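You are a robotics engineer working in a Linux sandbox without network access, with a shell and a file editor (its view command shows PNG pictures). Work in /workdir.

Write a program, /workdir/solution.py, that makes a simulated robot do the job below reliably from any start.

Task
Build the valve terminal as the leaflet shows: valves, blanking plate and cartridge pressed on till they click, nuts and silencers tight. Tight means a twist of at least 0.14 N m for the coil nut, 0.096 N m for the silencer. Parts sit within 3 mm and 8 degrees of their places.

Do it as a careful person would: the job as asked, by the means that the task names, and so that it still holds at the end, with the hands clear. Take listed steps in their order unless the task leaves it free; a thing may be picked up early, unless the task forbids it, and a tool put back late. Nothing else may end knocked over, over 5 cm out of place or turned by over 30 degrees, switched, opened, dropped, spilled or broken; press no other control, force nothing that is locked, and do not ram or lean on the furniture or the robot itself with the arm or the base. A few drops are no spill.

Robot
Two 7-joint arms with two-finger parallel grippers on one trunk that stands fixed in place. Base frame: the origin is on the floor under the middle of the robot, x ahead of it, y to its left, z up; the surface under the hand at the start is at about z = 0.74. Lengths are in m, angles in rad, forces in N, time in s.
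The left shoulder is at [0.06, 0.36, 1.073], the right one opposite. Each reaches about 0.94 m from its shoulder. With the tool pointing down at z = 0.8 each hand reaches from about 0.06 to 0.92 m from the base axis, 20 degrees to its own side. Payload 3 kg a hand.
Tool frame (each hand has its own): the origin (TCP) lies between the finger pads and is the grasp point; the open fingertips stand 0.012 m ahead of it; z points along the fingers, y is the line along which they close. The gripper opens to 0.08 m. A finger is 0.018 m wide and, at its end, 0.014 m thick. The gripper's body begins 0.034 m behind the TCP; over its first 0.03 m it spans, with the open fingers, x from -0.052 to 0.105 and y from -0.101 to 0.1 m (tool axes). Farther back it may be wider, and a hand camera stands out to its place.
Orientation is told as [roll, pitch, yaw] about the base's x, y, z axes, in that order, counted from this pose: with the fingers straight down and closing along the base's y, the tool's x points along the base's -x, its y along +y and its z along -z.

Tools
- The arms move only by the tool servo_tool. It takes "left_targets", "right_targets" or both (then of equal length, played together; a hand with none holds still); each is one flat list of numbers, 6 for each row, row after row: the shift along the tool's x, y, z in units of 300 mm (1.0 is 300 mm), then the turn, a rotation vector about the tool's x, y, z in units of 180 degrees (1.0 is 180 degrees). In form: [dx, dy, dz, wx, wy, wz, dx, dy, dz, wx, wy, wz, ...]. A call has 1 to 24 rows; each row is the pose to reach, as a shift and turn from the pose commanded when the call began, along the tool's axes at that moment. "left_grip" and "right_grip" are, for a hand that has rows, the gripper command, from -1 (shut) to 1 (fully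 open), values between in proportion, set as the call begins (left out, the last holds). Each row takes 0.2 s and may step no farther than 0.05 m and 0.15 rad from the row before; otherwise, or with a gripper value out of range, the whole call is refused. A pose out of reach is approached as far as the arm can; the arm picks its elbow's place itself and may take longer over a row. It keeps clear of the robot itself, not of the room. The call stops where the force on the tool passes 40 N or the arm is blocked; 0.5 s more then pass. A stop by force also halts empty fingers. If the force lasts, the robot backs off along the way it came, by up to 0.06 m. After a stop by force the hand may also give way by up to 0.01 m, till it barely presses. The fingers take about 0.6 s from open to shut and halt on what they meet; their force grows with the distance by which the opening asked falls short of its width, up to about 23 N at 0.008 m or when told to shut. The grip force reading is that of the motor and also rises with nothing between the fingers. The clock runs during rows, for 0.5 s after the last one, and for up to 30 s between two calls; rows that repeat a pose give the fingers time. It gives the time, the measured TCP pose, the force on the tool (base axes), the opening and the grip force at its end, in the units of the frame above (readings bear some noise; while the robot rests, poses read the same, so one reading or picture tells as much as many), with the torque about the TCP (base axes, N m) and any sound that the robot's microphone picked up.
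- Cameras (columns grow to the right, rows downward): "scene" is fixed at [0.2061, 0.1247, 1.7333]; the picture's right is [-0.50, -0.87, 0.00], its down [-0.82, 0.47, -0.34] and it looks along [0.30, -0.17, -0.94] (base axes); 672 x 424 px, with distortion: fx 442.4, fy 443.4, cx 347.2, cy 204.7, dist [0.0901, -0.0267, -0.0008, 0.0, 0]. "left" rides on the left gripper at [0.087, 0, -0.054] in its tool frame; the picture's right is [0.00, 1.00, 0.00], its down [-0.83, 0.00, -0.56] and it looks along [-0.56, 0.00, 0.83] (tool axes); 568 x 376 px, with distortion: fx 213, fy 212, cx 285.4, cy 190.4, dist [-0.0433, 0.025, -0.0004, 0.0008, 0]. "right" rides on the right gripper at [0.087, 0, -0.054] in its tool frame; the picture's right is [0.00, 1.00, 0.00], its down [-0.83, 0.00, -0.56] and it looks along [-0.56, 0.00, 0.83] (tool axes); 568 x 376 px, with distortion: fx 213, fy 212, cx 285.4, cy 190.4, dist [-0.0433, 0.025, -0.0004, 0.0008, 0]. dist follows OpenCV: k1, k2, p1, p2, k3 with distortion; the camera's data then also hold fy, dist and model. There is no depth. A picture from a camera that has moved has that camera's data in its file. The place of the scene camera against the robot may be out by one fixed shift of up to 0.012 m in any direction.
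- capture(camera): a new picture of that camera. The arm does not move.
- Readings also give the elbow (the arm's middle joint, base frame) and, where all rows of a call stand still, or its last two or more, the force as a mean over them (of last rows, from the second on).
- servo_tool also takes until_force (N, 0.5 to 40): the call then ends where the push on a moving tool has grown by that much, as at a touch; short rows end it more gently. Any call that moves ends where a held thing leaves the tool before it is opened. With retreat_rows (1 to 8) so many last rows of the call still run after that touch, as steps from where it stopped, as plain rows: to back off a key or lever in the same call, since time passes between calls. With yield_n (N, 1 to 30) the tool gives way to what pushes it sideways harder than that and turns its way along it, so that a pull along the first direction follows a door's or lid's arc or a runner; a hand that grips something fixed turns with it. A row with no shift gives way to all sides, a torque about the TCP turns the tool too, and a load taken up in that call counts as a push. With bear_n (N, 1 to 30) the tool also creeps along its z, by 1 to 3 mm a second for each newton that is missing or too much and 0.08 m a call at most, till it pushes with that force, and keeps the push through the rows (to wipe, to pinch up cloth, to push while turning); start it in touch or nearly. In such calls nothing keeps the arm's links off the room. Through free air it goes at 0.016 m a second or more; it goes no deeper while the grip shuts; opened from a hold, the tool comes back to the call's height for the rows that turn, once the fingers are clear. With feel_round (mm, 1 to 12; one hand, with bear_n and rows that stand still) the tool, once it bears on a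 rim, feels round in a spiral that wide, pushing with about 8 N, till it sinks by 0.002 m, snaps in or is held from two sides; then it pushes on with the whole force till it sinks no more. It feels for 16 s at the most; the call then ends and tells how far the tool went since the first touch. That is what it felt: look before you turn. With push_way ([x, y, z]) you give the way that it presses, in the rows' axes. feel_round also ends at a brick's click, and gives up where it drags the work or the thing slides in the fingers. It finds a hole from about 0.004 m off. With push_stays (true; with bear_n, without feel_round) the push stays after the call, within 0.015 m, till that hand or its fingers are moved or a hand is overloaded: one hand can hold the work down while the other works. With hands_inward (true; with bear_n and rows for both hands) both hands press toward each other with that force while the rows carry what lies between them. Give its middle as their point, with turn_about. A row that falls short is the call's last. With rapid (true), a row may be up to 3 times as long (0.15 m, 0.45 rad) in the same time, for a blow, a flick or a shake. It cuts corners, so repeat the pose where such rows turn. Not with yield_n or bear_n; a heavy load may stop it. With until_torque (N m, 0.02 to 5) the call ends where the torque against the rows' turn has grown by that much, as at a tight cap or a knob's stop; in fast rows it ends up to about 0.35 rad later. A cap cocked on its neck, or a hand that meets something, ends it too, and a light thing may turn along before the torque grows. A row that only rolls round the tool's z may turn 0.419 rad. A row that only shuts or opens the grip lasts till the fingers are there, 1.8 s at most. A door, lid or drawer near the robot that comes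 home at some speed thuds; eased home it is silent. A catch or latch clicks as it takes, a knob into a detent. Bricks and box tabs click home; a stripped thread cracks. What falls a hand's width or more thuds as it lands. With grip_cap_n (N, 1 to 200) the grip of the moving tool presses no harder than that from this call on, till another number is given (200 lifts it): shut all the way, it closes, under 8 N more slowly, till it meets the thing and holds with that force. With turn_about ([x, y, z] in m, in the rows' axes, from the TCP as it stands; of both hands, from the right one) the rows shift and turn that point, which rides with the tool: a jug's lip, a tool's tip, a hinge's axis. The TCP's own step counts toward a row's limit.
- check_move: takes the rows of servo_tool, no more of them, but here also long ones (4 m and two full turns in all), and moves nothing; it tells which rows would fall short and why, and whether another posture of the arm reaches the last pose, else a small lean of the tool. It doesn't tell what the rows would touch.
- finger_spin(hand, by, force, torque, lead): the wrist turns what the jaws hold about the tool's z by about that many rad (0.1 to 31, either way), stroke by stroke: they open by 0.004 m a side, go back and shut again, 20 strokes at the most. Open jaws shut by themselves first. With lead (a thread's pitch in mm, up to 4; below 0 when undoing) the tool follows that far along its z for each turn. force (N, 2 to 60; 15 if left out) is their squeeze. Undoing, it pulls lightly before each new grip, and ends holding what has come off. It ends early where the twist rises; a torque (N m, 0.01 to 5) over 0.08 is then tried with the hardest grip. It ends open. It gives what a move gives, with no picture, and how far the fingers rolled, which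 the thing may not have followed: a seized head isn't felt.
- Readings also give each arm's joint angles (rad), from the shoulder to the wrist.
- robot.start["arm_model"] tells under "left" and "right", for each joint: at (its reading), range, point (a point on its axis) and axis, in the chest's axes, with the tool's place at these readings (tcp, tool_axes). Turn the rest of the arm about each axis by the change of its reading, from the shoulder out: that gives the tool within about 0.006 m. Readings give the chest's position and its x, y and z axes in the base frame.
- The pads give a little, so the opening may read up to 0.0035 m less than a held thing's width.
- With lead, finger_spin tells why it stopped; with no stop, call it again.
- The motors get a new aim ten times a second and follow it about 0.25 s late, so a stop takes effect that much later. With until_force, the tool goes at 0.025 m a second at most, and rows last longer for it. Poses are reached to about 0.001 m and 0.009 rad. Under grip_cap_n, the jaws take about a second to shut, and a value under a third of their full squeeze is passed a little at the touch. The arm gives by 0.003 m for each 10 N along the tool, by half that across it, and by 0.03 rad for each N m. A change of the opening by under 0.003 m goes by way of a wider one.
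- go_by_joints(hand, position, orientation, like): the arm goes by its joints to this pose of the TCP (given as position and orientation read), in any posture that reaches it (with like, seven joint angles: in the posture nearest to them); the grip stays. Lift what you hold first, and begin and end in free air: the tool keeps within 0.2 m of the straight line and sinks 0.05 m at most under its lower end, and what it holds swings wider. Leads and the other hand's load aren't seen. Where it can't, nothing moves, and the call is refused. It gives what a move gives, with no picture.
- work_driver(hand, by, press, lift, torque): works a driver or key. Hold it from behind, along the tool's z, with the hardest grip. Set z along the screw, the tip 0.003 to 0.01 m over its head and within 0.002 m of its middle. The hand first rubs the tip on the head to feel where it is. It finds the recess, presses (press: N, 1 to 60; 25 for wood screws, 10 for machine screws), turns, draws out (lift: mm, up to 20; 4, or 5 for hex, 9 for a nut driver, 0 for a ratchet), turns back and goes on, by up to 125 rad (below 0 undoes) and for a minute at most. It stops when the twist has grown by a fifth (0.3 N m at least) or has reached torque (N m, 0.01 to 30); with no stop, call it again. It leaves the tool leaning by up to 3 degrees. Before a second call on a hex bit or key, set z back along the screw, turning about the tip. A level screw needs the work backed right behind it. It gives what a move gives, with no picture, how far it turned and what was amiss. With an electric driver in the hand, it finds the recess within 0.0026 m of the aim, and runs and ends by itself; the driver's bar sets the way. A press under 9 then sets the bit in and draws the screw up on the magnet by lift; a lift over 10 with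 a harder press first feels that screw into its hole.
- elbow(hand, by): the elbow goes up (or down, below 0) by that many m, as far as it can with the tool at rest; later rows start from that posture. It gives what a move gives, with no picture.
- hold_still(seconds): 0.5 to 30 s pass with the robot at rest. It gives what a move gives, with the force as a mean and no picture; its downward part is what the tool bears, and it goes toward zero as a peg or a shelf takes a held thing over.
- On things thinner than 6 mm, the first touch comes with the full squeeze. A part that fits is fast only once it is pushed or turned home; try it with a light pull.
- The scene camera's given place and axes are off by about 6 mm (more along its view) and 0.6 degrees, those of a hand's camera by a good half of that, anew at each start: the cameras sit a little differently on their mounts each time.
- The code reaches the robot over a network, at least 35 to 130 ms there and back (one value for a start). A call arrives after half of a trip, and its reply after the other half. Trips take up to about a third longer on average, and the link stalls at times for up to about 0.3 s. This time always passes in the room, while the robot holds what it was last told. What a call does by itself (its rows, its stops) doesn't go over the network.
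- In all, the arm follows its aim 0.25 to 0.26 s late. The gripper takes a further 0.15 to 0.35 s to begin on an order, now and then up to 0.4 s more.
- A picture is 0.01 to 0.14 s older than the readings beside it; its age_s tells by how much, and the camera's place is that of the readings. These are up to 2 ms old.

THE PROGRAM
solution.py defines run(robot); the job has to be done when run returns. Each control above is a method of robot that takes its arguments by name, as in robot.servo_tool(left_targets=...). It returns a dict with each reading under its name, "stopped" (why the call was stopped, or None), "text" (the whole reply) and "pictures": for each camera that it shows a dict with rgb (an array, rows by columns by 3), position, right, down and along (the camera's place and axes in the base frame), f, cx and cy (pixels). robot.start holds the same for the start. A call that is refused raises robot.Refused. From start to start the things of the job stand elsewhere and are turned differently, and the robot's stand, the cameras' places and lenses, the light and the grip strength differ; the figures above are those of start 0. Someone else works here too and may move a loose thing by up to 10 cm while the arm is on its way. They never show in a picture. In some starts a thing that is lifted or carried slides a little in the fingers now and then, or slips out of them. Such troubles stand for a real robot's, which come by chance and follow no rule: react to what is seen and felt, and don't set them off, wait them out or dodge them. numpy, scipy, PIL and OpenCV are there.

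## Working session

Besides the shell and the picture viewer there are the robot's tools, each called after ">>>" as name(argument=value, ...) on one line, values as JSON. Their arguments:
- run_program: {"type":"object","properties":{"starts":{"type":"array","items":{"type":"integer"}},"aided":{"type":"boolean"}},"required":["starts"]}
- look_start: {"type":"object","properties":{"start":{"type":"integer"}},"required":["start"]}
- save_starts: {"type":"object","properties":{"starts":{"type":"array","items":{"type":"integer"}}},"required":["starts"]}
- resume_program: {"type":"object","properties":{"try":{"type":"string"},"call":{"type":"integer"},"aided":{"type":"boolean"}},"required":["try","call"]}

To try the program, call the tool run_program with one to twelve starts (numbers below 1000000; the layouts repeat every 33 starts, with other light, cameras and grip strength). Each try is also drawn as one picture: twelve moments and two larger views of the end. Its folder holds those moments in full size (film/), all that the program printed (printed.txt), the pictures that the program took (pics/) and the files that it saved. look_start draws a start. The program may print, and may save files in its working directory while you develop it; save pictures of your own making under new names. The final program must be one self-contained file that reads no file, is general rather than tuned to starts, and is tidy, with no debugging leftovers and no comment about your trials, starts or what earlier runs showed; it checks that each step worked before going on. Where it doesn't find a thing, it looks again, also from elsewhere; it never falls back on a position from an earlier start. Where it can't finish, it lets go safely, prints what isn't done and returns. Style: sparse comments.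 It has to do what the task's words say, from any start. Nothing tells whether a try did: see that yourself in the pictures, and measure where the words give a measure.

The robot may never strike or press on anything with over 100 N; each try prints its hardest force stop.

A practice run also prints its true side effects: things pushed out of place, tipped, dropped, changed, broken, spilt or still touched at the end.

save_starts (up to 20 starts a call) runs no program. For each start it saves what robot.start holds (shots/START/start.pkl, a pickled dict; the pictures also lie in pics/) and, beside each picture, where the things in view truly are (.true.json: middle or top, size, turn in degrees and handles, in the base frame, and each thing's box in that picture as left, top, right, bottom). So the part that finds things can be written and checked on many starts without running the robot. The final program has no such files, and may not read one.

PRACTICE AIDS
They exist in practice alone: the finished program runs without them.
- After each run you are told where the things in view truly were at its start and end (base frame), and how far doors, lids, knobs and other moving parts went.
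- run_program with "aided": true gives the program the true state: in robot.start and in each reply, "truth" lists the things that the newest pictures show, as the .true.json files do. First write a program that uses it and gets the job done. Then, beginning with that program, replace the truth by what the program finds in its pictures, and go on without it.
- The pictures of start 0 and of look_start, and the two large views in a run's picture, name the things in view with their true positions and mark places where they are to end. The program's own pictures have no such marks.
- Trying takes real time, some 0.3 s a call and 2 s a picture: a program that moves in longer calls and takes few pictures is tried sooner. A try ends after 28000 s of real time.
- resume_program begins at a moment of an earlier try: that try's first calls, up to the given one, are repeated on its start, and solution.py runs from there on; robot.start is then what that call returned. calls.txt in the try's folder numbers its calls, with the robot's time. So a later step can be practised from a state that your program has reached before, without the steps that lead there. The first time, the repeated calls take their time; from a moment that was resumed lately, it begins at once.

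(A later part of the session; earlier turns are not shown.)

```bash
cd /workdir; cat src/g_plan.py src/h_bench.py
```

```text
# ---------------------------------------------------------------- planning

SPARE = 9 * MM
TALLEST = 66 * MM


def cloud(solids, step):
    shape = Shape(solids, 0.7 * step)
    return np.float32(np.vstack([shape.corners, shape.edge[:, 0], shape.skin(step)[0]]))


PALM = np.vstack([cloud(HOUSING, 11 * MM), cloud([WRIST], 35 * MM)])
FINGER = cloud(JAW, 7 * MM)
KNUCKLES = np.vstack([solid.corners for solid in HOUSING + [WRIST]])


def fingers(*openings):
    return np.float32(np.vstack(jaws(FINGER, *openings)))


def lean_of(tools):
    return np.pi - tilt_of(tools)


def upward(tools):
    """The steepest way up along which the fingers leave a part without touching it."""
    closing = tools[..., :3, 1]
    return unit(Z - closing * closing[..., 2:])


# The point between the pads, how far it lies ahead of the TCP, the width there, the yaws of the hand, and a cost.
# Holds that cost 2 or more only serve to move a part.
ANYHOW, ACROSS, LENGTHWISE, ASKEW, ENDWISE = range(0, 360, 15), (0, 180), (90, 270), (-18, 18, 162, 198), None
HOLDS = {
    **dict.fromkeys(VALVES, [((6, 0, 46), 0, 9, ANYHOW, 0), ((6, 0, 51), 4, 9, ANYHOW, 0.4)]),
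    PLATE: [((0, 0, 11), 7, 43.4, LENGTHWISE, 0), ((0, 0, 10), 6, 25.4, ACROSS, 0.2), ((0, 0, 10), 6, 32.5, ASKEW, 3),
            ((0, 0, 7.8), 4, 15.6, ENDWISE, 2)],
    COIL: [((0, 0, 22), 6, 25.2, ACROSS, 0), ((0, 0, 26), 8, 25.2, ACROSS, 0.4), ((0, 0, 15), 3, 25.2, ACROSS, 0.5),
           ((7, 0, 18), 7, 45.2, LENGTHWISE, 1), ((0, 0, 25), 7, 32.3, ASKEW, 3), ((0, 0, 15.8), 3, 31.6, ENDWISE, 2)],
    NUT: [((0, 0, 6.5), 8, 21.2, ANYHOW, 0), ((0, 0, 8.5), 8, 21.2, ANYHOW, 0.5), ((0, 0, 6), 6, 12, ENDWISE, 2)],
    CARTRIDGE: [((0, 0, 25), 8, 15.6, ANYHOW, 0), ((0, 0, 18), 6, 15.6, ANYHOW, 0.3), ((0, 0, 15.3), 7, 30.6, ENDWISE, 2)],
    SILENCER: [((0, 0, 29), 7, 14.6, ANYHOW, 0), ((0, 0, 16), 7, 18.6, ANYHOW, 0.3), ((0, 0, 18.2), 6, 36.5, ENDWISE, 2)],
}
TEETER = {**dict.fromkeys(VALVES, 16), PLATE: 28, COIL: 20, NUT: 28, CARTRIDGE: 8, SILENCER: 8}


@functools.cache
def grips(kind):
    """Tool poses in the part's frame that touch it with the pads alone: poses, widths, costs, which are makeshift."""
    if kind in VALVES[1:]:
        return grips(VALVES[0])
    rows, palm = [], PALM[norm(PALM, axis=1) < 65 * MM]
    for point, depth, width, yaws, cost in HOLDS[kind]:
        yaw, pitch = (a.ravel() * DEG for a in np.meshgrid(yaws or ACROSS, np.arange(-24, 24) * 7.5))
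        axes = attitude(yaw, pitch) if yaws else rot(90 * DEG * X) @ attitude(yaw, pitch)
        for seat, extra in (((0, 0, depth), 0), ((0, 0, 9), 0.6), ((4.5, 0, 8), 1), ((-4.5, 0, 8), 1)):
            tools = frame(np.array(point) * MM, axes) @ frame(-np.array(seat) * MM)
            hand = np.vstack([palm, fingers((width + 5) * MM)])[::2]
            gaps = np.array([kind.shape.gap(apply(tool, hand)).min() for tool in tools])
            rows += [(tool, width * MM, cost + extra, extra > 0 or cost >= 2) for tool in tools[gaps > MM]]
    return [np.array(column) for column in zip(*rows)]


class Room:
    """The heights that the hand has to clear: the kit, and a funnel for what stands round the board, wider with daring."""

    def __init__(self, parts, daring=0):
        self.relief = Relief(parts)
        x, y = (corner + np.arange(n) * MM for corner, n in zip(Relief.CORNER, self.relief.map.shape[::-1]))
        back, side = x - 0.155 - 0.015 * daring, abs(y)[:, None] - 0.323
        behind = np.where(back > 0, np.minimum(1.9 * back, 0.27), -1)
        beside = np.where((side > 0) & (x > -0.205), 0.053 + (2 * (side - 0.02 * daring)).clip(0, 0.1), -1)
        self.maps = [np.maximum(self.relief.map, np.float32(np.maximum(behind, beside)))]
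        for size in (5, 7, 11):
            self.maps.append(cv2.dilate(self.maps[-1], cv2.getStructuringElement(cv2.MORPH_ELLIPSE, (size, size))))

    def crowding(self, tools, width):
        """A cost for how near things come to the hand, open or shut on that width; inf where they touch it."""
        points = np.vstack([fingers(width, width + SPARE), PALM])
        palm = points[:, 2] < -33 * MM
        costs = np.zeros(len(tools))
        for i in range(0, len(tools), 200):
            P = apply(np.float32(tools[i:i + 200]), points)
            cells = self.relief.cell(P)
            for heights, extra, cost in zip(self.maps[1:], (1, 2.5, 5), (np.inf, 1.2, 0.4)):
                costs[i:i + 200][(P[..., 2] - lookup(heights, cells) < (1.4 + extra * palm) * MM).any(-1)] += cost
        return costs

    def ceiling(self, tools, points):
        """The height of the TCP at which these points of the hand pass well over everything."""
        P = apply(np.float32(tools), np.float32(points))
        ground = np.maximum(lookup(self.maps[-1], self.relief.cell(P)), TALLEST)
        return float((tools[:, 2, 3] + (ground + 10 * MM - P[..., 2]).max(-1)).max())


def strain(arm, tools):
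    """A cost for holding the tool at these poses and rising from them; inf where the arm can't."""
    if not len(tools):
        return np.zeros(0)
    fine = arm.solve(np.concatenate([tools, shifted(tools, 0.06 * Z)]))[1].reshape(2, -1).all(0)
    P = apply(tools, KNUCKLES)
    for other in arm.rig.arms.values():
        fine &= norm((P - apply(inv(arm.rig.board), other.shoulder))[..., :2], axis=-1).min(-1) > 0.13
        if other is not arm:
            fine &= norm((P - other.berth[:3, 3])[..., :2], axis=-1).min(-1) > 0.17
    radius = arm.polar(arm.rig.board @ tools)[:, 0]
    return np.where(fine, (radius / 0.85) ** 4 + (lean_of(tools) / (50 * DEG)) ** 2, np.inf)


class Plan:
    """A part, how an arm takes it and where it puts it; then is the cost of fitting it from there, if it is only put down."""

    def __init__(self, cost, arm, part, grip, width, goal):
        self.cost, self.arm, self.part, self.grip, self.width, self.goal = cost, arm, part, grip, width, goal
        self.then = None


def crowding(room, tools, widths):
    costs = np.zeros(len(tools))
    for width in np.unique(widths):
        costs[widths == width] = room.crowding(tools[widths == width], width)
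    return costs


def takings(part, room, arms, pitch=np.pi):
    """For each arm, the grips by which it can take the part: their poses, widths and costs, cheapest first."""
    poses, widths, costs, makeshift = grips(part.kind)
    tools = part.pose @ poses
    tips = apply(tools, np.array([(x, y, 12) for x in (-9, 9) for y in (-1, 1)]) * MM)
    keep = (lean_of(poses) <= pitch) & (lean_of(tools) < 66 * DEG) & (abs(tools[:, 2, 1]) < 0.7)
    keep &= (tips[..., 2] > room.relief.height(tips)).all(-1) & (~makeshift | (pitch > 30 * DEG))
    poses, widths, tools = poses[keep], widths[keep], tools[keep]
    costs = costs[keep] + 3 * tools[:, 2, 1] ** 2 + crowding(room, tools, widths)
    for failure in part.failures:
        costs += 4 * np.exp(-norm(difference(tools, failure)[:, 3:], axis=1) ** 2 / 0.3)
    slanted = np.isfinite(costs) & (abs(tools[:, 2, 1]) > 0.05)
    costs[slanted] += np.where(np.isinf(crowding(room, shifted(tools[slanted], 0.02 * upward(tools[slanted])), widths[slanted])), np.inf, 0)
    keep = np.isfinite(costs)
    for arm in arms:
        total = costs[keep] + strain(arm, tools[keep])
        order = np.argsort(total)[:np.isfinite(total).sum()]
        if len(order):
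            yield arm, poses[keep][order], widths[keep][order], total[order]


def plan_fit(part, goal, room, arms):
    """The best way to take an upright part straight to its place, or None."""
    if tilt_of(part.pose) > 3 * DEG:
        return None
    plans = []
    for arm, poses, widths, costs in takings(part, room, arms, 23 * DEG):
        goals = np.tile(goal, (len(poses), 1, 1))
        if part.kind.round:
            yaws = np.arctan2(-poses[:, 0, 1], poses[:, 1, 1])
            alike = np.unique(np.round(np.c_[poses[:, 2], widths], 4) + 0.0, axis=0, return_index=True)[1]
            i, spin = (a.ravel() for a in np.meshgrid(alike, np.array(ANYHOW) * DEG))
            poses, widths, costs, goals = poses[i], widths[i], costs[i], goal @ frame(R=rot((spin - yaws[i])[:, None] * Z))
        tools = goals @ poses
        costs = costs + crowding(room, tools, widths) + 4 * lean_of(poses)
        keep = np.isfinite(costs)
        costs[keep] += strain(arm, tools[keep])
        rolls = [arm.polar(arm.rig.board @ T)[:, 5] for T in (part.pose @ poses, tools)]
        costs += 0.04 * abs(rolls[1] - rolls[0]) + 0.3 * rolls[1] * (part.kind is NUT) + 0.3 * (arm is not arms[0])
        k = costs.argmin()
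        plans.append(Plan(costs[k], arm, part, poses[k], widths[k], goals[k]))
    return min((plan for plan in plans if np.isfinite(plan.cost)), key=lambda plan: plan.cost, default=None)


def clearings(room, near, shun=(), count=10):
    """Free places on the board, spread out, and their costs: they lie near some points and away from others."""
    bare = np.uint8(abs(room.relief.map) < MM / 2)
    xs, ys = np.arange(BOARD_X[0] + 35, -75, 10) * MM, np.arange(BOARD_Y[0] + 40, BOARD_Y[1] - 39, 10) * MM
    spots = np.stack(np.broadcast_arrays(xs[:, None], ys, 0), -1).reshape(-1, 3)
    free = lookup(cv2.distanceTransform(bare, cv2.DIST_L2, 3), room.relief.cell(spots)) * MM
    costs = 40 * (0.06 - free).clip(0) + 300 * (0.03 - free).clip(0) + sum(2 * norm(spots - p, axis=1) for p in near)
    costs += sum(60 * (0.16 - norm(spots - p, axis=1)).clip(0) for p in shun)
    chosen = []
    for k in np.argsort(costs):
        if len(chosen) < count and free[k] > 0.022 and (norm(spots[chosen] - spots[k], axis=1) > 0.05).all():
            chosen.append(k)
    return spots[chosen], costs[chosen]


def plan_rests(part, places, room, arms):
    """Ways to take a part and stand it on one of the places (or at least lay it there), best first."""
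    kind, (spots, spot_costs), plans = part.kind, places, []
    leans = np.r_[np.array([0, 0.5, -0.5, 1, -1]) * TEETER[kind], 90, -90, 0] * DEG
    lying = abs(tilt_of(part.pose) - 90 * DEG) < 25 * DEG
    for arm, poses, widths, costs in takings(part, room, arms):
        alike = np.unique(np.round(np.c_[poses[:, 2], widths, poses[:, 0, 1] * (not kind.round)], 4) + 0.0, axis=0, return_index=True)[1]
        i, k = (a.ravel() for a in np.meshgrid(alike, range(len(leans))))
        rests = frame(R=rot(poses[i, :3, 1] * leans[k, None]))
        rests[k == 7, :3, :3] = part.pose[:3, :3]
        rests[:, 2, 3] = -apply(rests, kind.shape.corners)[..., 2].min(-1)
        tools = rests @ poses[i]
        total = costs[i] + np.array([0, 0.7, 0.7, 1.8, 1.8, 8, 8, 7.5 if lying else np.inf])[k] + (lean_of(tools) / (50 * DEG)) ** 2
        total[(abs(poses[i, 2, 1]) > 0.5) & (k != 7)] = np.inf
        total[apply(tools, np.vstack([KNUCKLES, FINGER]))[..., 2].min(-1) < 2.6 * MM] = np.inf
        best = np.argsort(total)[:min(8, np.isfinite(total).sum())]
        n, s, yaw = (a.ravel() for a in np.meshgrid(best, range(len(spots)), np.arange(0, 360, 30) * DEG))
        goals = frame(spots[s], rot(yaw[:, None] * Z)) @ frame(-apply(rests[n], kind.core[None])[:, 0] * [1, 1, 0]) @ rests[n]
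        tools = goals @ poses[i[n]]
        total = total[n] + spot_costs[s] + crowding(room, tools, widths[i[n]]) + 0.3 * (arm is not arms[0])
        keep = np.isfinite(total)
        total[keep] += strain(arm, tools[keep]) + 0.1 * norm(rotvec(goals[keep, :3, :3]), axis=1) * (not kind.round)
        plans += [Plan(total[m], arm, part, poses[i[n[m]]], widths[i[n[m]]], goals[m]) for m in np.flatnonzero(np.isfinite(total))]
    return sorted(plans, key=lambda plan: plan.cost)


def at_rest(kind, pose):
    """Where a part that is let go at this pose comes to rest."""
    if tilt_of(pose) > 45 * DEG:
        return pose
    corners = apply(pose, kind.shape.corners)
    pivot = kind.shape.corners[corners[:, 2] < corners[:, 2].min() + 0.3 * MM].mean(0)
    return nudge(pose, np.r_[0, 0, 0, swing(pose[:3, 2], Z)], pivot)


def twirl(tool, axis, angles):
    """The tool turned clockwise round the upright line through axis."""
    return frame(axis, rot(-np.asarray(angles)[..., None] * Z)) @ frame(-axis) @ tool


def plan_stroke(axis, width, room, arms):
    """The arm, first tool pose and angle of the best stroke for turning a part that is held at the point axis."""
    step, best = 0.1, (0.0, None, None, 0.0)
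    angles = np.arange(-25, 26) * step
    for pitch in (0, 8, -8, 14, -14, 21, -21):
        for arm in arms:
            tool = frame(axis, attitude(0, pitch * DEG)) @ frame(-8 * MM * Z) @ frame(-abs(pitch) * 0.1 * MM * Z)
            roll = arm.polar(arm.rig.board @ frame(axis, attitude(0)))[5]
            tools = twirl(tool, axis, arm.sense * arm.range[6].mean() - roll + angles)
            fine = (room.crowding(tools, width) < 1) & np.isfinite(strain(arm, tools))
            ends = np.flatnonzero(np.diff(np.r_[0, fine, 0])).reshape(-1, 2)
            for first, last in ends:
                angle = (last - 1 - first) * step
                pace = angle / (3.5 + angle * (3 if pitch else 1) + 0.05 * abs(pitch)) * (1 if arm is arms[0] else 0.8)
                if pace > best[0]:
                    best = pace, arm, tools[first], angle
        if best[3] > 2.5:
            break
    return best[1:]


# ---------------------------------------------------------------- looking and moving

class Mishap(Exception):
    """A step did not work out."""


class Bench:
    """Knows where the parts are, and moves the hands among them."""

    # Targets on a hand's own half of the board, and the yaws to see them from.
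    TOUR = ((-170, 170, 180), (-40, 230, 90), (40, 150, 0), (-130, 150, 0), (-40, 80, -90))

    def __init__(self, robot):
        self.rig, self.rng = Rig(robot), np.random.default_rng(0)
        self.arms = list(self.rig.arms.values())
        self.loose, self.gone, self.fitted, self.load, self.daring = [], [], [], None, 0
        views = [self.unpack(picture, name) for name, picture in robot.start["pictures"].items()]
        self.calibration = Calibration(find_board(views))
        for view in views:
            if view.name in SIDE:
                self.calibration.add(view)
        self.rig.board = self.calibration.board()

    def room(self, *absent):
        return Room([part for part in self.loose + self.fitted if part not in absent], self.daring)

    def carried(self, arm):
        """The part in the hand, where it now is."""
        return [Part(self.load.kind, arm.pose @ self.load.pose)] if self.load else []

    def jaws(self, name, tool):
        return [apply(tool, P) for solid in JAW for P in jaws(solid.corners, self.rig.arms[name].width)]

    def unpack(self, picture, name):
        view = View(picture, name)
        return view.without(self.jaws(name, view.pose @ inv(CAMERA)), 6 * MM) if name in SIDE else view

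    def look(self, arm):
        """A picture of the hand camera, placed by the board's lines; it also corrects the hand's own pose."""
        picture = self.rig.call("capture", camera=arm.name)["pictures"][arm.name]
        things = self.loose + self.fitted + self.carried(arm)
        lines = self.unpack(picture, arm.name).without([body for part in things for body in part.bodies])
        self.calibration.add(lines)
        self.calibration.place(lines)
        self.rig.board = self.calibration.board()
        arm.bias = lines.pose @ inv(self.calibration.expected(arm.name, lines.given, self.calibration.state))
        view = View(picture, arm.name)
        view.pose, view.measured, view.information = lines.pose, lines.measured, lines.information
        return view.without(self.jaws(arm.name, arm.pose), 2.5 * MM)

    def play(self, arm, poses, opening=None, **options):
        """Runs through the poses; True if something stopped the hand."""
        stopped = arm.play(poses, opening, **options)["stopped"]
        if self.load and (arm.width < self.load.width - 4 * MM or "left the tool" in (stopped or "")):
            name, self.load = self.load.kind.name, None
            raise Mishap(f"the {name} slipped out of the fingers")
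        return bool(stopped)

    def use(self, arm):
        """Makes this the working arm; the other one gets out of the way."""
        for other in self.arms:
            if other is not arm and other.miss(other.berth) > 0.05:
                self.travel(other, other.berth)
        self.arms.sort(key=lambda other: other is not arm)

    def travel(self, arm, goal, opening=None):
        """Goes over everything to the goal, or to the lowest safe pose above it."""
        room, start = self.room(), arm.pose
        points = [PALM, fingers(arm.width, opening or arm.width)]
        points = np.vstack(points + ([apply(self.load.pose, self.load.kind.marks)] if self.load else []))
        goal = shifted(goal, max(0, room.ceiling(goal[None], points) - goal[2, 3]) * Z)
        way = np.concatenate([[start], arm.path(start, goal, 0.045, 0.28)])
        way[:, 2, 3] = way[:, 2, 3].clip(room.ceiling(np.concatenate([[start], arm.path(start, goal, 0.01, 0.06)]), points))
        rise, sink = straight(start, way[0], 0.04), straight(way[-1], goal, 0.04)
        if rise:
            rise = rise + rise[-1:]
            if opening is not None:
                self.play(arm, rise, rapid=True)
                rise = []
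        stopped = self.play(arm, rise + list(way[1:]) + [way[-1]] + sink + sink[-1:], opening, rapid=True)
        if not stopped and arm.miss(goal) > 6 * MM:
            stopped = self.play(arm, list(arm.path(arm.pose, goal)) + [goal], rapid=True)
        if stopped or arm.miss(goal) > 10 * MM:
            raise Mishap(f"the {arm.name} hand did not get through")

    def feel(self, arm, goal, force=5):
        """Moves straight toward the goal; True if the hand touched something on the way."""
        return self.play(arm, straight(arm.pose, goal, 4.5 * MM) or [goal], until_force=force)

    def trim(self, arm, goal, point):
        """Corrects the hand till this point of it is upright over where it belongs."""
        for _ in range(4):
            miss = difference(goal, arm.pose, point)
            if norm(miss[:2]) < 0.3 * MM and abs(miss[2]) < MM and norm(miss[3:]) < 0.012:
                break
            self.play(arm, [goal] * 2)

    def snapshot(self, arm, target, yaw, distance):
        """A view of the target from the nearest stance that the arm can take, or None."""
        turns, slants = (a.ravel() for a in np.meshgrid([0, 25, -25, 50, -50, 90, -90], [10, 22, 35, 48]))
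        tools = np.array([arm.gaze(target, distance, yaw + turn * DEG, slant * DEG) for turn, slant in zip(turns, slants)])
        costs = abs(turns) / 60 + slants / 25 + 0.1 * strain(arm, tools)
        if np.isfinite(costs.min()):
            self.use(arm)
            self.travel(arm, tools[costs.argmin()], 0.08)
            return self.look(arm)

    def tour(self, jitter):
        views = []
        for arm in list(self.arms):
            stops = [(np.array([x, arm.side * y, 0]) * MM, -arm.side * yaw * DEG) for x, y, yaw in self.TOUR]
            stops = [(p + self.rng.normal(0, 0.03, 3) * [1, 1, 0] * jitter, yaw + self.rng.normal(0, 0.6) * jitter) for p, yaw in stops]
            rolls = [arm.polar(self.rig.board @ T)[5] for T in [arm.pose] + [frame(p, attitude(yaw)) for p, yaw in stops]]
            order = np.argsort(rolls[1:])[::1 if rolls[0] < np.mean(rolls[1:]) else -1]
            views += [self.snapshot(arm, *stops[k], 0.23) for k in order]
        return views

    def close_ups(self, spot, count, distance):
        views, yaw = [], self.rng.uniform(-0.5, 0.5)
        arms = sorted(self.arms, key=lambda arm: -arm.side * spot[1] - 0.1 * (arm is self.arms[0]))
        for turn in (0, 1.8, -1.8)[:count]:
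            views.append(self.snapshot(arms[0], spot, yaw + turn, distance) or self.snapshot(arms[1], spot, yaw + turn, distance))
        return views

    def missing(self):
        counts = {kind: n - sum(part.kind is kind for part in self.loose + self.fitted) for kind, n in STOCK.items()}
        return {kind: n for kind, n in counts.items() if n > 0}

    def take_stock(self, views):
        """Forgets the parts that the views show to be gone, and looks in them for the missing ones."""
        views = [view for view in views if view]
        for view in views:
            self.calibration.place(view)
        for part in list(self.loose):
            sights = [self.sight_of(part, view) for view in sorted(views, key=lambda view: norm(view.eye - part.centre))[:2]]
            if shows(sights, part) and quality(sights, part.kind, part.pose) < 0.2:
                self.forget(part)
        known = self.loose + self.fitted
        for part in find_parts([Sight(view, known) for view in views], self.missing(), known, self.rng):
            self.loose.append(part)
            for old in self.gone:
                if old.kind is part.kind and part.kind.apart(old.pose, part.pose) < 4 * MM:
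                    part.doubts, part.failures = old.doubts, old.failures

    def forget(self, part):
        self.loose.remove(part)
        self.gone.append(part)

    def search(self, kind, spot=None):
        """Looks till no part is missing; if need be, till none of this kind is."""
        if spot is not None:
            self.take_stock(self.close_ups(spot, 2, 0.25))
        for jitter in range(4):
            if self.missing() and (jitter < 2 or kind in self.missing()):
                self.take_stock(self.tour(min(jitter, 1)))

    def sight_of(self, part, view):
        """The view without the parts that may hide this one."""
        nearer = [other for other in self.loose + self.fitted if norm(other.centre - view.eye) < norm(part.centre - view.eye)]
        return Sight(view.without([body for other in nearer for body in other.bodies]))


def straight(start, goal, step):
    d = difference(goal, start)
    n = int(np.ceil(max(norm(d[:3]) - MM, 0) / step))
    return [nudge(start, d * (i + 1) / n) for i in range(n)]


def shows(sights, part):
    """Whether a good share of the part would be seen."""
    return likeness(sights, part.kind, part.pose[None], True)[1, 0] > 0.1 * part.kind.fine[2].sum()
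```

```bash
cd /workdir; cat src/i_skills.py src/j_job.py
```

```text
# ---------------------------------------------------------------- handling

class Load:
    """A part in the fingers, with its pose in the tool frame."""

    def __init__(self, kind, pose, width):
        self.kind, self.pose, self.width = kind, pose, width


def rings(*radii):
    return [np.zeros(3)] + [rot(2 * np.pi * k / n * Z) @ X * radius for radius, n in radii for k in range(n)]


class Hands(Bench):
    """Takes parts, puts them down, and fits them."""

    SEARCH = rings((1.2 * MM, 6), (2.3 * MM, 8))

    def confirm(self, arm, part, room):
        """Checks on the part from above it; False if it turned out to lie otherwise than was thought."""
        sight = self.sight_of(part, self.look(arm))
        if part.doubts > 1 or not shows([sight], part):
            return True
        pose = settle([sight.view], part.kind, part.pose, room.relief) if tilt_of(part.pose) < DEG else part.pose
        if quality([sight], part.kind, pose) > 0.45 and part.kind.apart(pose, part.pose) < 2.5 * MM:
            turn = difference(pose, part.pose)[3:] * (not part.kind.round)
            part.pose = nudge(part.pose, np.r_[difference(pose, part.pose, part.kind.core)[:3], turn], part.kind.core)
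            return True
        part.doubts += 1
        self.forget(part)
        self.search(part.kind, part.centre)
        return False

    def take(self, plan):
        """Picks the part up; False if the plan has to be made anew."""
        arm, part = plan.arm, plan.part
        self.use(arm)
        pick = part.pose @ plan.grip
        slant = 0.03 * upward(pick) * (abs(pick[2, 1]) > 0.05)
        self.travel(arm, shifted(pick, slant), plan.width + SPARE)
        if not self.confirm(arm, part, self.room(part)):
            return False
        pick = part.pose @ plan.grip
        part.failures.append(pick)
        self.forget(part)
        for goal in (shifted(pick, slant if slant.any() else 0.025 * Z), pick):
            if self.feel(arm, goal) and norm(arm.pose[:3, 3] - pick[:3, 3]) > 3 * MM:
                raise Mishap(f"something is in the way to the {part.kind.name}")
        if arm.miss(pick) > 2 * MM:
            self.feel(arm, pick)
        arm.grip(0)
        if not 0.7 * plan.width < arm.width < plan.width + 4.5 * MM:
            arm.grip(plan.width + SPARE)
            raise Mishap(f"the fingers missed the {part.kind.name}")
        self.gone.remove(part)
        nominal = inv(plan.grip)
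        off = difference(inv(arm.pose) @ part.pose, nominal, plan.grip[:3, 3])
        self.load = Load(part.kind, nudge(nominal, off * [1, 0, 1, 0, 1, 0], plan.grip[:3, 3]), arm.width)
        if slant.any():
            self.play(arm, straight(arm.pose, shifted(arm.pose, slant), 0.01))
        return True

    def inspect_load(self, arm):
        """Measures how the part sits in the fingers."""
        view, load = self.look(arm), self.load
        start, axes = arm.pose @ load.pose, np.kron(np.eye(2), arm.pose[:3, :3])
        spin = 0.1 if load.kind in VALVES else 0.005
        prior = axes @ spread([0.3 * MM, 0.3 * MM, 0.03 * MM], [0.002, 0.004, spin]) @ axes.T
        pose, _, found = align([view], load.kind.outline, start, prior, (4, 3, 2, 1.5), inv(load.pose)[:3, 3])
        LOG("load", load.kind.name, found, difference(inv(arm.pose) @ pose, load.pose, load.kind.core) * 1000)
        if found > 0.3:
            load.pose = inv(arm.pose) @ pose

    def let_go(self, arm):
        width, self.load = self.load.width, None
        arm.grip(width + SPARE)

    def put_down(self, plan):
        arm, kind = plan.arm, plan.part.kind
        self.travel(arm, plan.goal @ inv(self.load.pose))
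        self.inspect_load(arm)
        goal = plan.goal @ inv(self.load.pose)
        self.feel(arm, shifted(goal, -4 * MM * Z), 3)
        pose = arm.pose @ self.load.pose
        height = apply(pose, kind.shape.corners)[:, 2].min()
        self.let_go(arm)
        if height > 8 * MM:
            raise Mishap(f"the {kind.name} came down on something")
        self.loose.append(Part(kind, at_rest(kind, shifted(pose, -height * Z))))

    def insert(self, arm, goal, lead, slack):
        """Lowers the load to within slack of the goal; astray, it stops lead above it."""
        self.travel(arm, goal @ inv(self.load.pose))
        self.inspect_load(arm)
        for offset in self.SEARCH:
            aim = shifted(goal, offset) @ inv(self.load.pose)
            hover = shifted(aim, (lead + 2.5 * MM) * Z)
            if hover[2, 3] < arm.pose[2, 3]:
                self.feel(arm, hover)
            else:
                self.play(arm, [shifted(arm.pose, (hover[2, 3] - arm.pose[2, 3]) * Z), hover, hover])
            self.trim(arm, hover, self.load.pose[:3, 3])
            LOG("hover", offset * 1000, ((arm.pose @ self.load.pose)[:3, 3] - goal[:3, 3]) * 1000)
            self.feel(arm, shifted(arm.pose, -(lead + 6.5 * MM) * Z), 4)
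            LOG("touch", ((arm.pose @ self.load.pose)[:3, 3] - goal[:3, 3]) * 1000, arm.force)
            if (arm.pose @ self.load.pose)[2, 3] - goal[2, 3] < slack:
                return
        raise Mishap(f"the {self.load.kind.name} did not go on")

    def latched(self, since):
        """Whether the last catch heard took or let go; None if there was no such sound."""
        heard = [sound != "pop" for sound in self.rig.sounds[since:] if sound in ("snap", "click", "pop")]
        return heard[-1] if heard else None

    def press(self, arm, force):
        """Pushes down till a catch takes or the force is reached, and steers against any sideways load."""
        start, since, pushed = arm.pose, len(self.rig.sounds), np.zeros(3)
        inward = unit((apply(inv(self.rig.board), arm.shoulder) - start[:3, 3]) * [1, 1, 0])
        sideways = np.zeros(3)
        for _ in range(9):
            step = (0.25 * inward - Z) * 2 * MM + 0.1 * MM * sideways
            stopped = self.play(arm, [shifted(arm.pose, step)] * 3)
            pushed, sideways = (pushed + step) * (not stopped), arm.force * [1, 1, 0]
            LOG("press", arm.force, (arm.pose[:3, 3] - start[:3, 3]) * 1000, self.rig.sounds[since:])
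            if stopped or self.latched(since) or arm.force[2] > force - 3 or start[2, 3] - arm.pose[2, 3] > 6 * MM:
                break
        if pushed.any():
            self.play(arm, [shifted(arm.pose, arm.pose[:3, 3] - start[:3, 3] - pushed)] * 2)

    def prod(self, arm, top, force):
        """Presses with the shut fingertips on the point top; returns how much higher than that they met something."""
        yaws, pitches = (a.ravel() * DEG for a in np.meshgrid(ANYHOW, (0, 8, -8, 15, -15, 22)))
        tools = frame(top + 9 * MM * abs(np.sin(pitches))[:, None] * Z, attitude(yaws, pitches)) @ frame(-12 * MM * Z)
        rolls = arm.polar(self.rig.board @ np.concatenate([[arm.pose], tools]))[:, 5]
        costs = self.room().crowding(shifted(tools, 2 * MM * Z), 0) + strain(arm, tools) + 5 * abs(pitches) + 0.1 * abs(rolls[1:] - rolls[0])
        if np.isinf(costs.min()):
            raise Mishap("no room to press")
        tool = tools[costs.argmin()]
        self.travel(arm, tool, 0.0)
        self.feel(arm, shifted(tool, -3 * MM * Z), 4)
        height = arm.pose[2, 3] - tool[2, 3]
        if force:
            self.press(arm, force)
        LOG("prod", height * 1000, self.rig.sounds[-3:])
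        return height

    def twist(self, arm, count=3):
        """The torque about the upright, as a mean of several readings."""
        readings = [arm.read("ft_torque")[2]]
        for _ in range(count - 1):
            self.rig.call("hold_still", seconds=0.5)
            readings.append(arm.read("ft_torque")[2])
        return np.mean(readings)

    def roll(self, arm, axis, angle, step=None, sink=0.0, opening=None, **options):
        """Turns the hand clockwise round the upright axis; returns whether it was stopped, and how far it got."""
        start, upright = arm.pose, lean_of(arm.pose) < 3 * DEG
        n = int(np.ceil(abs(angle) / (step or (0.4 if upright else 0.14))))
        shares = np.r_[0, np.arange(1, n + 1), n] / n
        if upright:
            rows = start @ frame(sink * shares[:, None] * Z, rot(angle * shares[:, None] * Z))
        else:
            rows = shifted(twirl(start, axis, angle * shares), -sink * shares[:, None] * Z)
        stopped = self.play(arm, rows[opening is None:], opening, **options)
        before, after = arm.polar(self.rig.board @ np.array([start, arm.pose]))[:, 5]
        return stopped, after - before

    def stroke(self, arm, axis, angle, width):
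        """Grips and turns; returns whether the thread resisted, and the angle."""
        yielding = {"yield_n": 2} if lean_of(arm.pose) < 3 * DEG else {}
        stopped, angle = self.roll(arm, axis, angle, sink=(0.3 + 0.17 * angle) * MM, opening=0.0, until_torque=0.1, **yielding)
        LOG("stroke", angle, stopped, arm.pose[:3, 3] * 1000, arm.width * 1000, arm.force, arm.read("ft_torque"), self.rig.sounds[-2:])
        if arm.width < width - 7 * MM:
            raise Mishap("the fingers lost what they were turning")
        return stopped, angle

    def regrip(self, arm, tool, width):
        """Opens and goes to the start of a stroke."""
        start, axis = arm.pose, tool[:3, 3] + 8 * MM * tool[:3, 2]
        beside = norm(start[:3, 3] - tool[:3, 3]) < 0.015 and abs(tool[2, 0] - start[2, 0]) < 3 * DEG
        if beside:
            before, after = arm.polar(self.rig.board @ np.array([start, tool]))[:, 5]
            n = int(np.ceil(abs(after - before) / (0.4 if lean_of(tool) < 3 * DEG else 0.14) + 0.01))
            way = twirl(tool, axis, (before - after) * np.linspace(1, 0, n + 1))
            beside = np.isfinite(self.room().crowding(way, width)).all()
        if beside:
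            arm.grip(width + SPARE)
            self.play(arm, list(way) + [tool], rapid=True)
        else:
            arm.grip(max(arm.width, width + SPARE))
            self.use(arm)
            self.travel(arm, tool, width + SPARE)
            if self.feel(arm, tool) and arm.miss(tool) > 3 * MM:
                raise Mishap("something is in the way of the fingers")
        self.trim(arm, tool, 8 * MM * Z)

    def tighten(self, arm, axis, width, torque):
        """Turns in small steps; returns the highest twist that was felt."""
        _, tool, angle = plan_stroke(axis, width, self.room(), [arm])
        if tool is None:
            raise Mishap("no room to tighten")
        best, spent = 0.0, 0.0
        while spent < 2.4:
            self.regrip(arm, tool, width)
            zero = self.twist(arm)
            arm.grip(0)
            for _ in range(int(angle / 0.2)):
                self.roll(arm, axis, 0.2, 0.07)
                twist = self.twist(arm, 2) - zero
                best, spent = max(best, twist), spent + 0.2
                LOG("tighten", spent, twist, arm.force, arm.width * 1000, self.rig.sounds[-2:])
                if best > 1.7 * torque or spent >= 2.4 or (spent > 0.7 and best < 0.05):
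                    return best
        return best

    def screw(self, arm, goal, thread):
        """Runs the load down its thread and tightens it; returns the arm that did it."""
        width, self.load = self.load.width, None
        axis, turned = goal[:3, 3] + thread.level * Z, 0.0
        room = self.room()
        way = twirl(arm.pose, axis, np.arange(1, 50) * 0.1)
        rolls = arm.polar(self.rig.board @ way)[:, 5] - arm.sense * arm.range[6].mean()
        free = (room.crowding(way, width) < 1) & np.isfinite(strain(arm, way)) & (rolls < 2.5)
        angle = 0.1 * np.argmin(np.r_[free, False])
        if angle > 0.3:
            turned += self.stroke(arm, axis, angle, width)[1]
        arm.grip(width + SPARE)
        arm, tool, angle = plan_stroke(axis, thread.width, room, self.arms)
        if tool is None or angle < 0.3:
            raise Mishap("no room to turn")
        while turned < (thread.turns + 3) * 2 * np.pi:
            self.regrip(arm, tool, thread.width)
            resisted, gained = self.stroke(arm, axis, angle, thread.width)
            turned += max(gained, 0.2)
            if (resisted and turned > 0.5 * thread.turns * 2 * np.pi) or turned > (thread.turns + 1) * 2 * np.pi:
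                twist = self.tighten(arm, goal[:3, 3] + thread.knurl * Z, thread.knurl_width, thread.torque)
                LOG("screwed", turned / 2 / np.pi, twist)
                if twist > 0.06:
                    arm.grip(thread.knurl_width + SPARE)
                    return arm
        raise Mishap("the thread did not take")


class Thread:
    """Turns to the seat, twist asked for; heights over the seated foot and widths at which to spin and to tighten."""

    def __init__(self, turns, torque, *sizes):
        self.turns, self.torque = turns, torque
        self.level, self.width, self.knurl, self.knurl_width = np.array(sizes) * MM


THREADS = {NUT: Thread(6, 0.14, 7, 21.2, 6.5, 21.2), SILENCER: Thread(3, 0.096, 28, 15, 18.5, 18.6)}


# ---------------------------------------------------------------- the job

def steps(kinds, x, ys, z):
    return [Part(kind, frame(np.array([x, y, z]) * MM)) for kind, y in zip(kinds, ys)]


LEAFLET = (steps(VALVES + [PLATE], 22, STATIONS, TOP) + steps([COIL] * 3, 28, STATIONS, 62) + steps([NUT] * 3, 28, STATIONS, 94)
           + steps([CARTRIDGE], -33, [0], 31) + steps([SILENCER] * 2, -33, [62, -62], 31))
AWKWARD = 4.0
DARING = range(4)


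class Job(Hands):
    def reach(self, part, room):
        """The cost of the easiest way to take the part."""
        return min((costs[0] for *_, costs in takings(part, room, self.arms)), default=np.inf)

    def rest_plan(self, part, step, shun=()):
        """A way to stand the part on a free place, if possible one from which it can be fitted."""
        room = self.room(part)
        plans, tried = plan_rests(part, clearings(room, (part.centre, step.centre), shun), room, self.arms), []
        for plan in plans:
            if len(tried) < 10 and all(part.kind.apart(plan.goal, other.goal) > 0.015 for other in tried):
                tried.append(plan)
                fit = plan_fit(Part(part.kind, at_rest(part.kind, plan.goal)), step.pose, room, self.arms)
                plan.then = fit.cost if fit else 20
                if plan.then < AWKWARD:
                    break
        return min(tried, key=lambda plan: plan.cost + 2 * plan.then, default=None)

    def rescue_plan(self):
        """A way to move a part that the coming steps would put out of the fingers' reach."""
        todo = [step for step in LEAFLET if step not in self.fitted]
        for part in [part for part in self.loose if not part.vetted]:
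            part.vetted = True
            last = max(k for k, step in enumerate(todo) if step.kind is part.kind)
            later = [other for other in self.loose if other is not part and any(step.kind is other.kind for step in todo[last:])]
            for self.daring in DARING:
                then = self.reach(part, Room(self.fitted + todo[:last] + later, self.daring))
                now = self.reach(part, self.room(part)) if then > 3 else then
                plan = now < then - 1 and self.rest_plan(part, todo[last]) if np.isfinite(now) else self.clearing_plan(part)
                if plan:
                    part.vetted = False
                    return plan
                if np.isfinite(now):
                    break

    def clearing_plan(self, part):
        """A way to move a neighbour that keeps the fingers from the part."""
        near = sorted((other for other in self.loose if other is not part and norm(other.centre - part.centre) < 0.14),
                      key=lambda other: norm(other.centre - part.centre))
        for count, other in enumerate(near, 1):
            if np.isfinite(self.reach(part, self.room(part, *near[:count]))):
                return self.rest_plan(other, next(step for step in LEAFLET[::-1] if step.kind is other.kind), [part.centre])

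    def next_plan(self, step):
        def best(plans):
            return min(filter(None, plans), key=lambda plan: plan.cost + 2 * (plan.then or 0), default=None)

        rescue, parts = self.rescue_plan(), [part for part in self.loose if part.kind is step.kind]
        if rescue:
            return rescue
        for self.daring in DARING:
            fit = best(plan_fit(part, step.pose, self.room(part), self.arms) for part in parts)
            if fit and fit.cost < AWKWARD:
                return fit
            rest = best(self.rest_plan(part, step) for part in parts)
            plan = fit if fit and not (rest and rest.then < fit.cost - 1) else rest or best(map(self.clearing_plan, parts))
            if plan:
                return plan
        raise Mishap(f"found no {step.kind.name} that the fingers can get at")

    def snap_on(self, plan):
        since = len(self.rig.sounds)
        for force in (20, 27, 32):
            self.insert(plan.arm, plan.goal, 7 * MM, 3.5 * MM)
            if not self.latched(since):
                self.press(plan.arm, force)
            if self.latched(since):
                return self.let_go(plan.arm)
        raise Mishap(f"the {plan.part.kind.name} did not click")

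    def secure(self, arm, top, since):
        """Presses a valve home by what sits on it, till its catch is not heard to be open."""
        for force in (18, 25, 32, 32):
            height = self.prod(arm, top, force)
            if self.latched(since) is not False:
                return height
        raise Mishap("a valve did not click back")

    def mount(self, step, plan):
        arm, kind, since = plan.arm, step.kind, len(self.rig.sounds)
        if kind is COIL:
            self.insert(arm, plan.goal, 41 * MM, 3 * MM)
            if self.latched(since) is False:
                self.press(arm, 25)
            self.let_go(arm)
        elif kind is NUT:
            self.insert(arm, shifted(plan.goal, 7.5 * MM * Z), 1.5 * MM, 3 * MM)
            arm = self.screw(arm, step.pose, THREADS[kind])
            self.fitted.append(step)
            self.secure(arm, step.pose[:3, 3] + 12 * MM * Z, since)
        elif kind is SILENCER:
            self.insert(arm, shifted(plan.goal, 3 * MM * Z), 4 * MM, 1.8 * MM)
            self.screw(arm, step.pose, THREADS[kind])
        else:
            self.snap_on(plan)
        if step not in self.fitted:
            self.fitted.append(step)

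    def recover(self, kind):
        """Frees the hand after a mishap and finds out where things now are."""
        arm = self.arms[0]
        if self.load:
            self.shed(arm)
        spot = arm.pose[:3, 3] * [1, 1, 0]
        arm.grip(min(arm.width + SPARE, 0.08))
        if self.missing():
            self.search(kind, spot)

    def shed(self, arm):
        """Stands what the hand holds on a free place."""
        load, room = self.load, self.room()
        self.play(arm, straight(arm.pose, shifted(arm.pose, 0.045 * Z), 0.01))
        now = arm.pose @ load.pose
        spots = clearings(room, [now[:3, 3]])[0]
        s, yaw = (a.ravel() for a in np.meshgrid(range(len(spots)), np.array(ANYHOW) * DEG))
        goals = frame(spots[s], rot(yaw[:, None] * Z) @ now[:3, :3])
        goals = room.relief.drop(load.kind, goals)
        tools = goals @ inv(load.pose)
        costs = room.crowding(tools, load.width) + strain(arm, tools) + 0.1 * s + 0.1 * abs(wrap(yaw))
        self.put_down(Plan(0, arm, Part(load.kind, now), inv(load.pose), load.width, goals[costs.argmin()]))

    def do(self, step):
        mishaps = 0
        for _ in range(25):
            if step in self.fitted or mishaps > 5:
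                return
            try:
                if not any(part.kind is step.kind for part in self.loose):
                    self.search(step.kind)
                plan = self.next_plan(step)
                LOG("plan", plan.part.kind.name, plan.then, self.daring, plan.arm.name, plan.cost, plan.part.centre * 1000, tilt_of(plan.part.pose) / DEG,
                    lean_of(plan.grip) / DEG, plan.goal[:3, 3] * 1000)
                if self.take(plan):
                    finish = functools.partial(self.mount, step) if plan.then is None else self.put_down
                    finish(plan)
            except Mishap as mishap:
                print(f"Retrying: {mishap}.")
                mishaps += 1
                self.recover(step.kind)

    def build(self):
        self.search(None)
        for step in LEAFLET:
            self.do(step)
            if step not in self.fitted:
                break

    def withdraw(self):
        if self.load:
            self.shed(self.arms[0])
        for arm in self.arms:
            self.travel(arm, arm.berth)


def run(robot):
    job = Job(robot)
    for stage in (job.build, job.withdraw):
        try:
            stage()
        except (Mishap, robot.Refused) as problem:
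            print(f"Stopped: {problem}.")
    left = [step.kind.name for step in LEAFLET if step not in job.fitted]
    print("Not done: " + ", ".join(left) + "." if left else "The valve terminal is built.")
```

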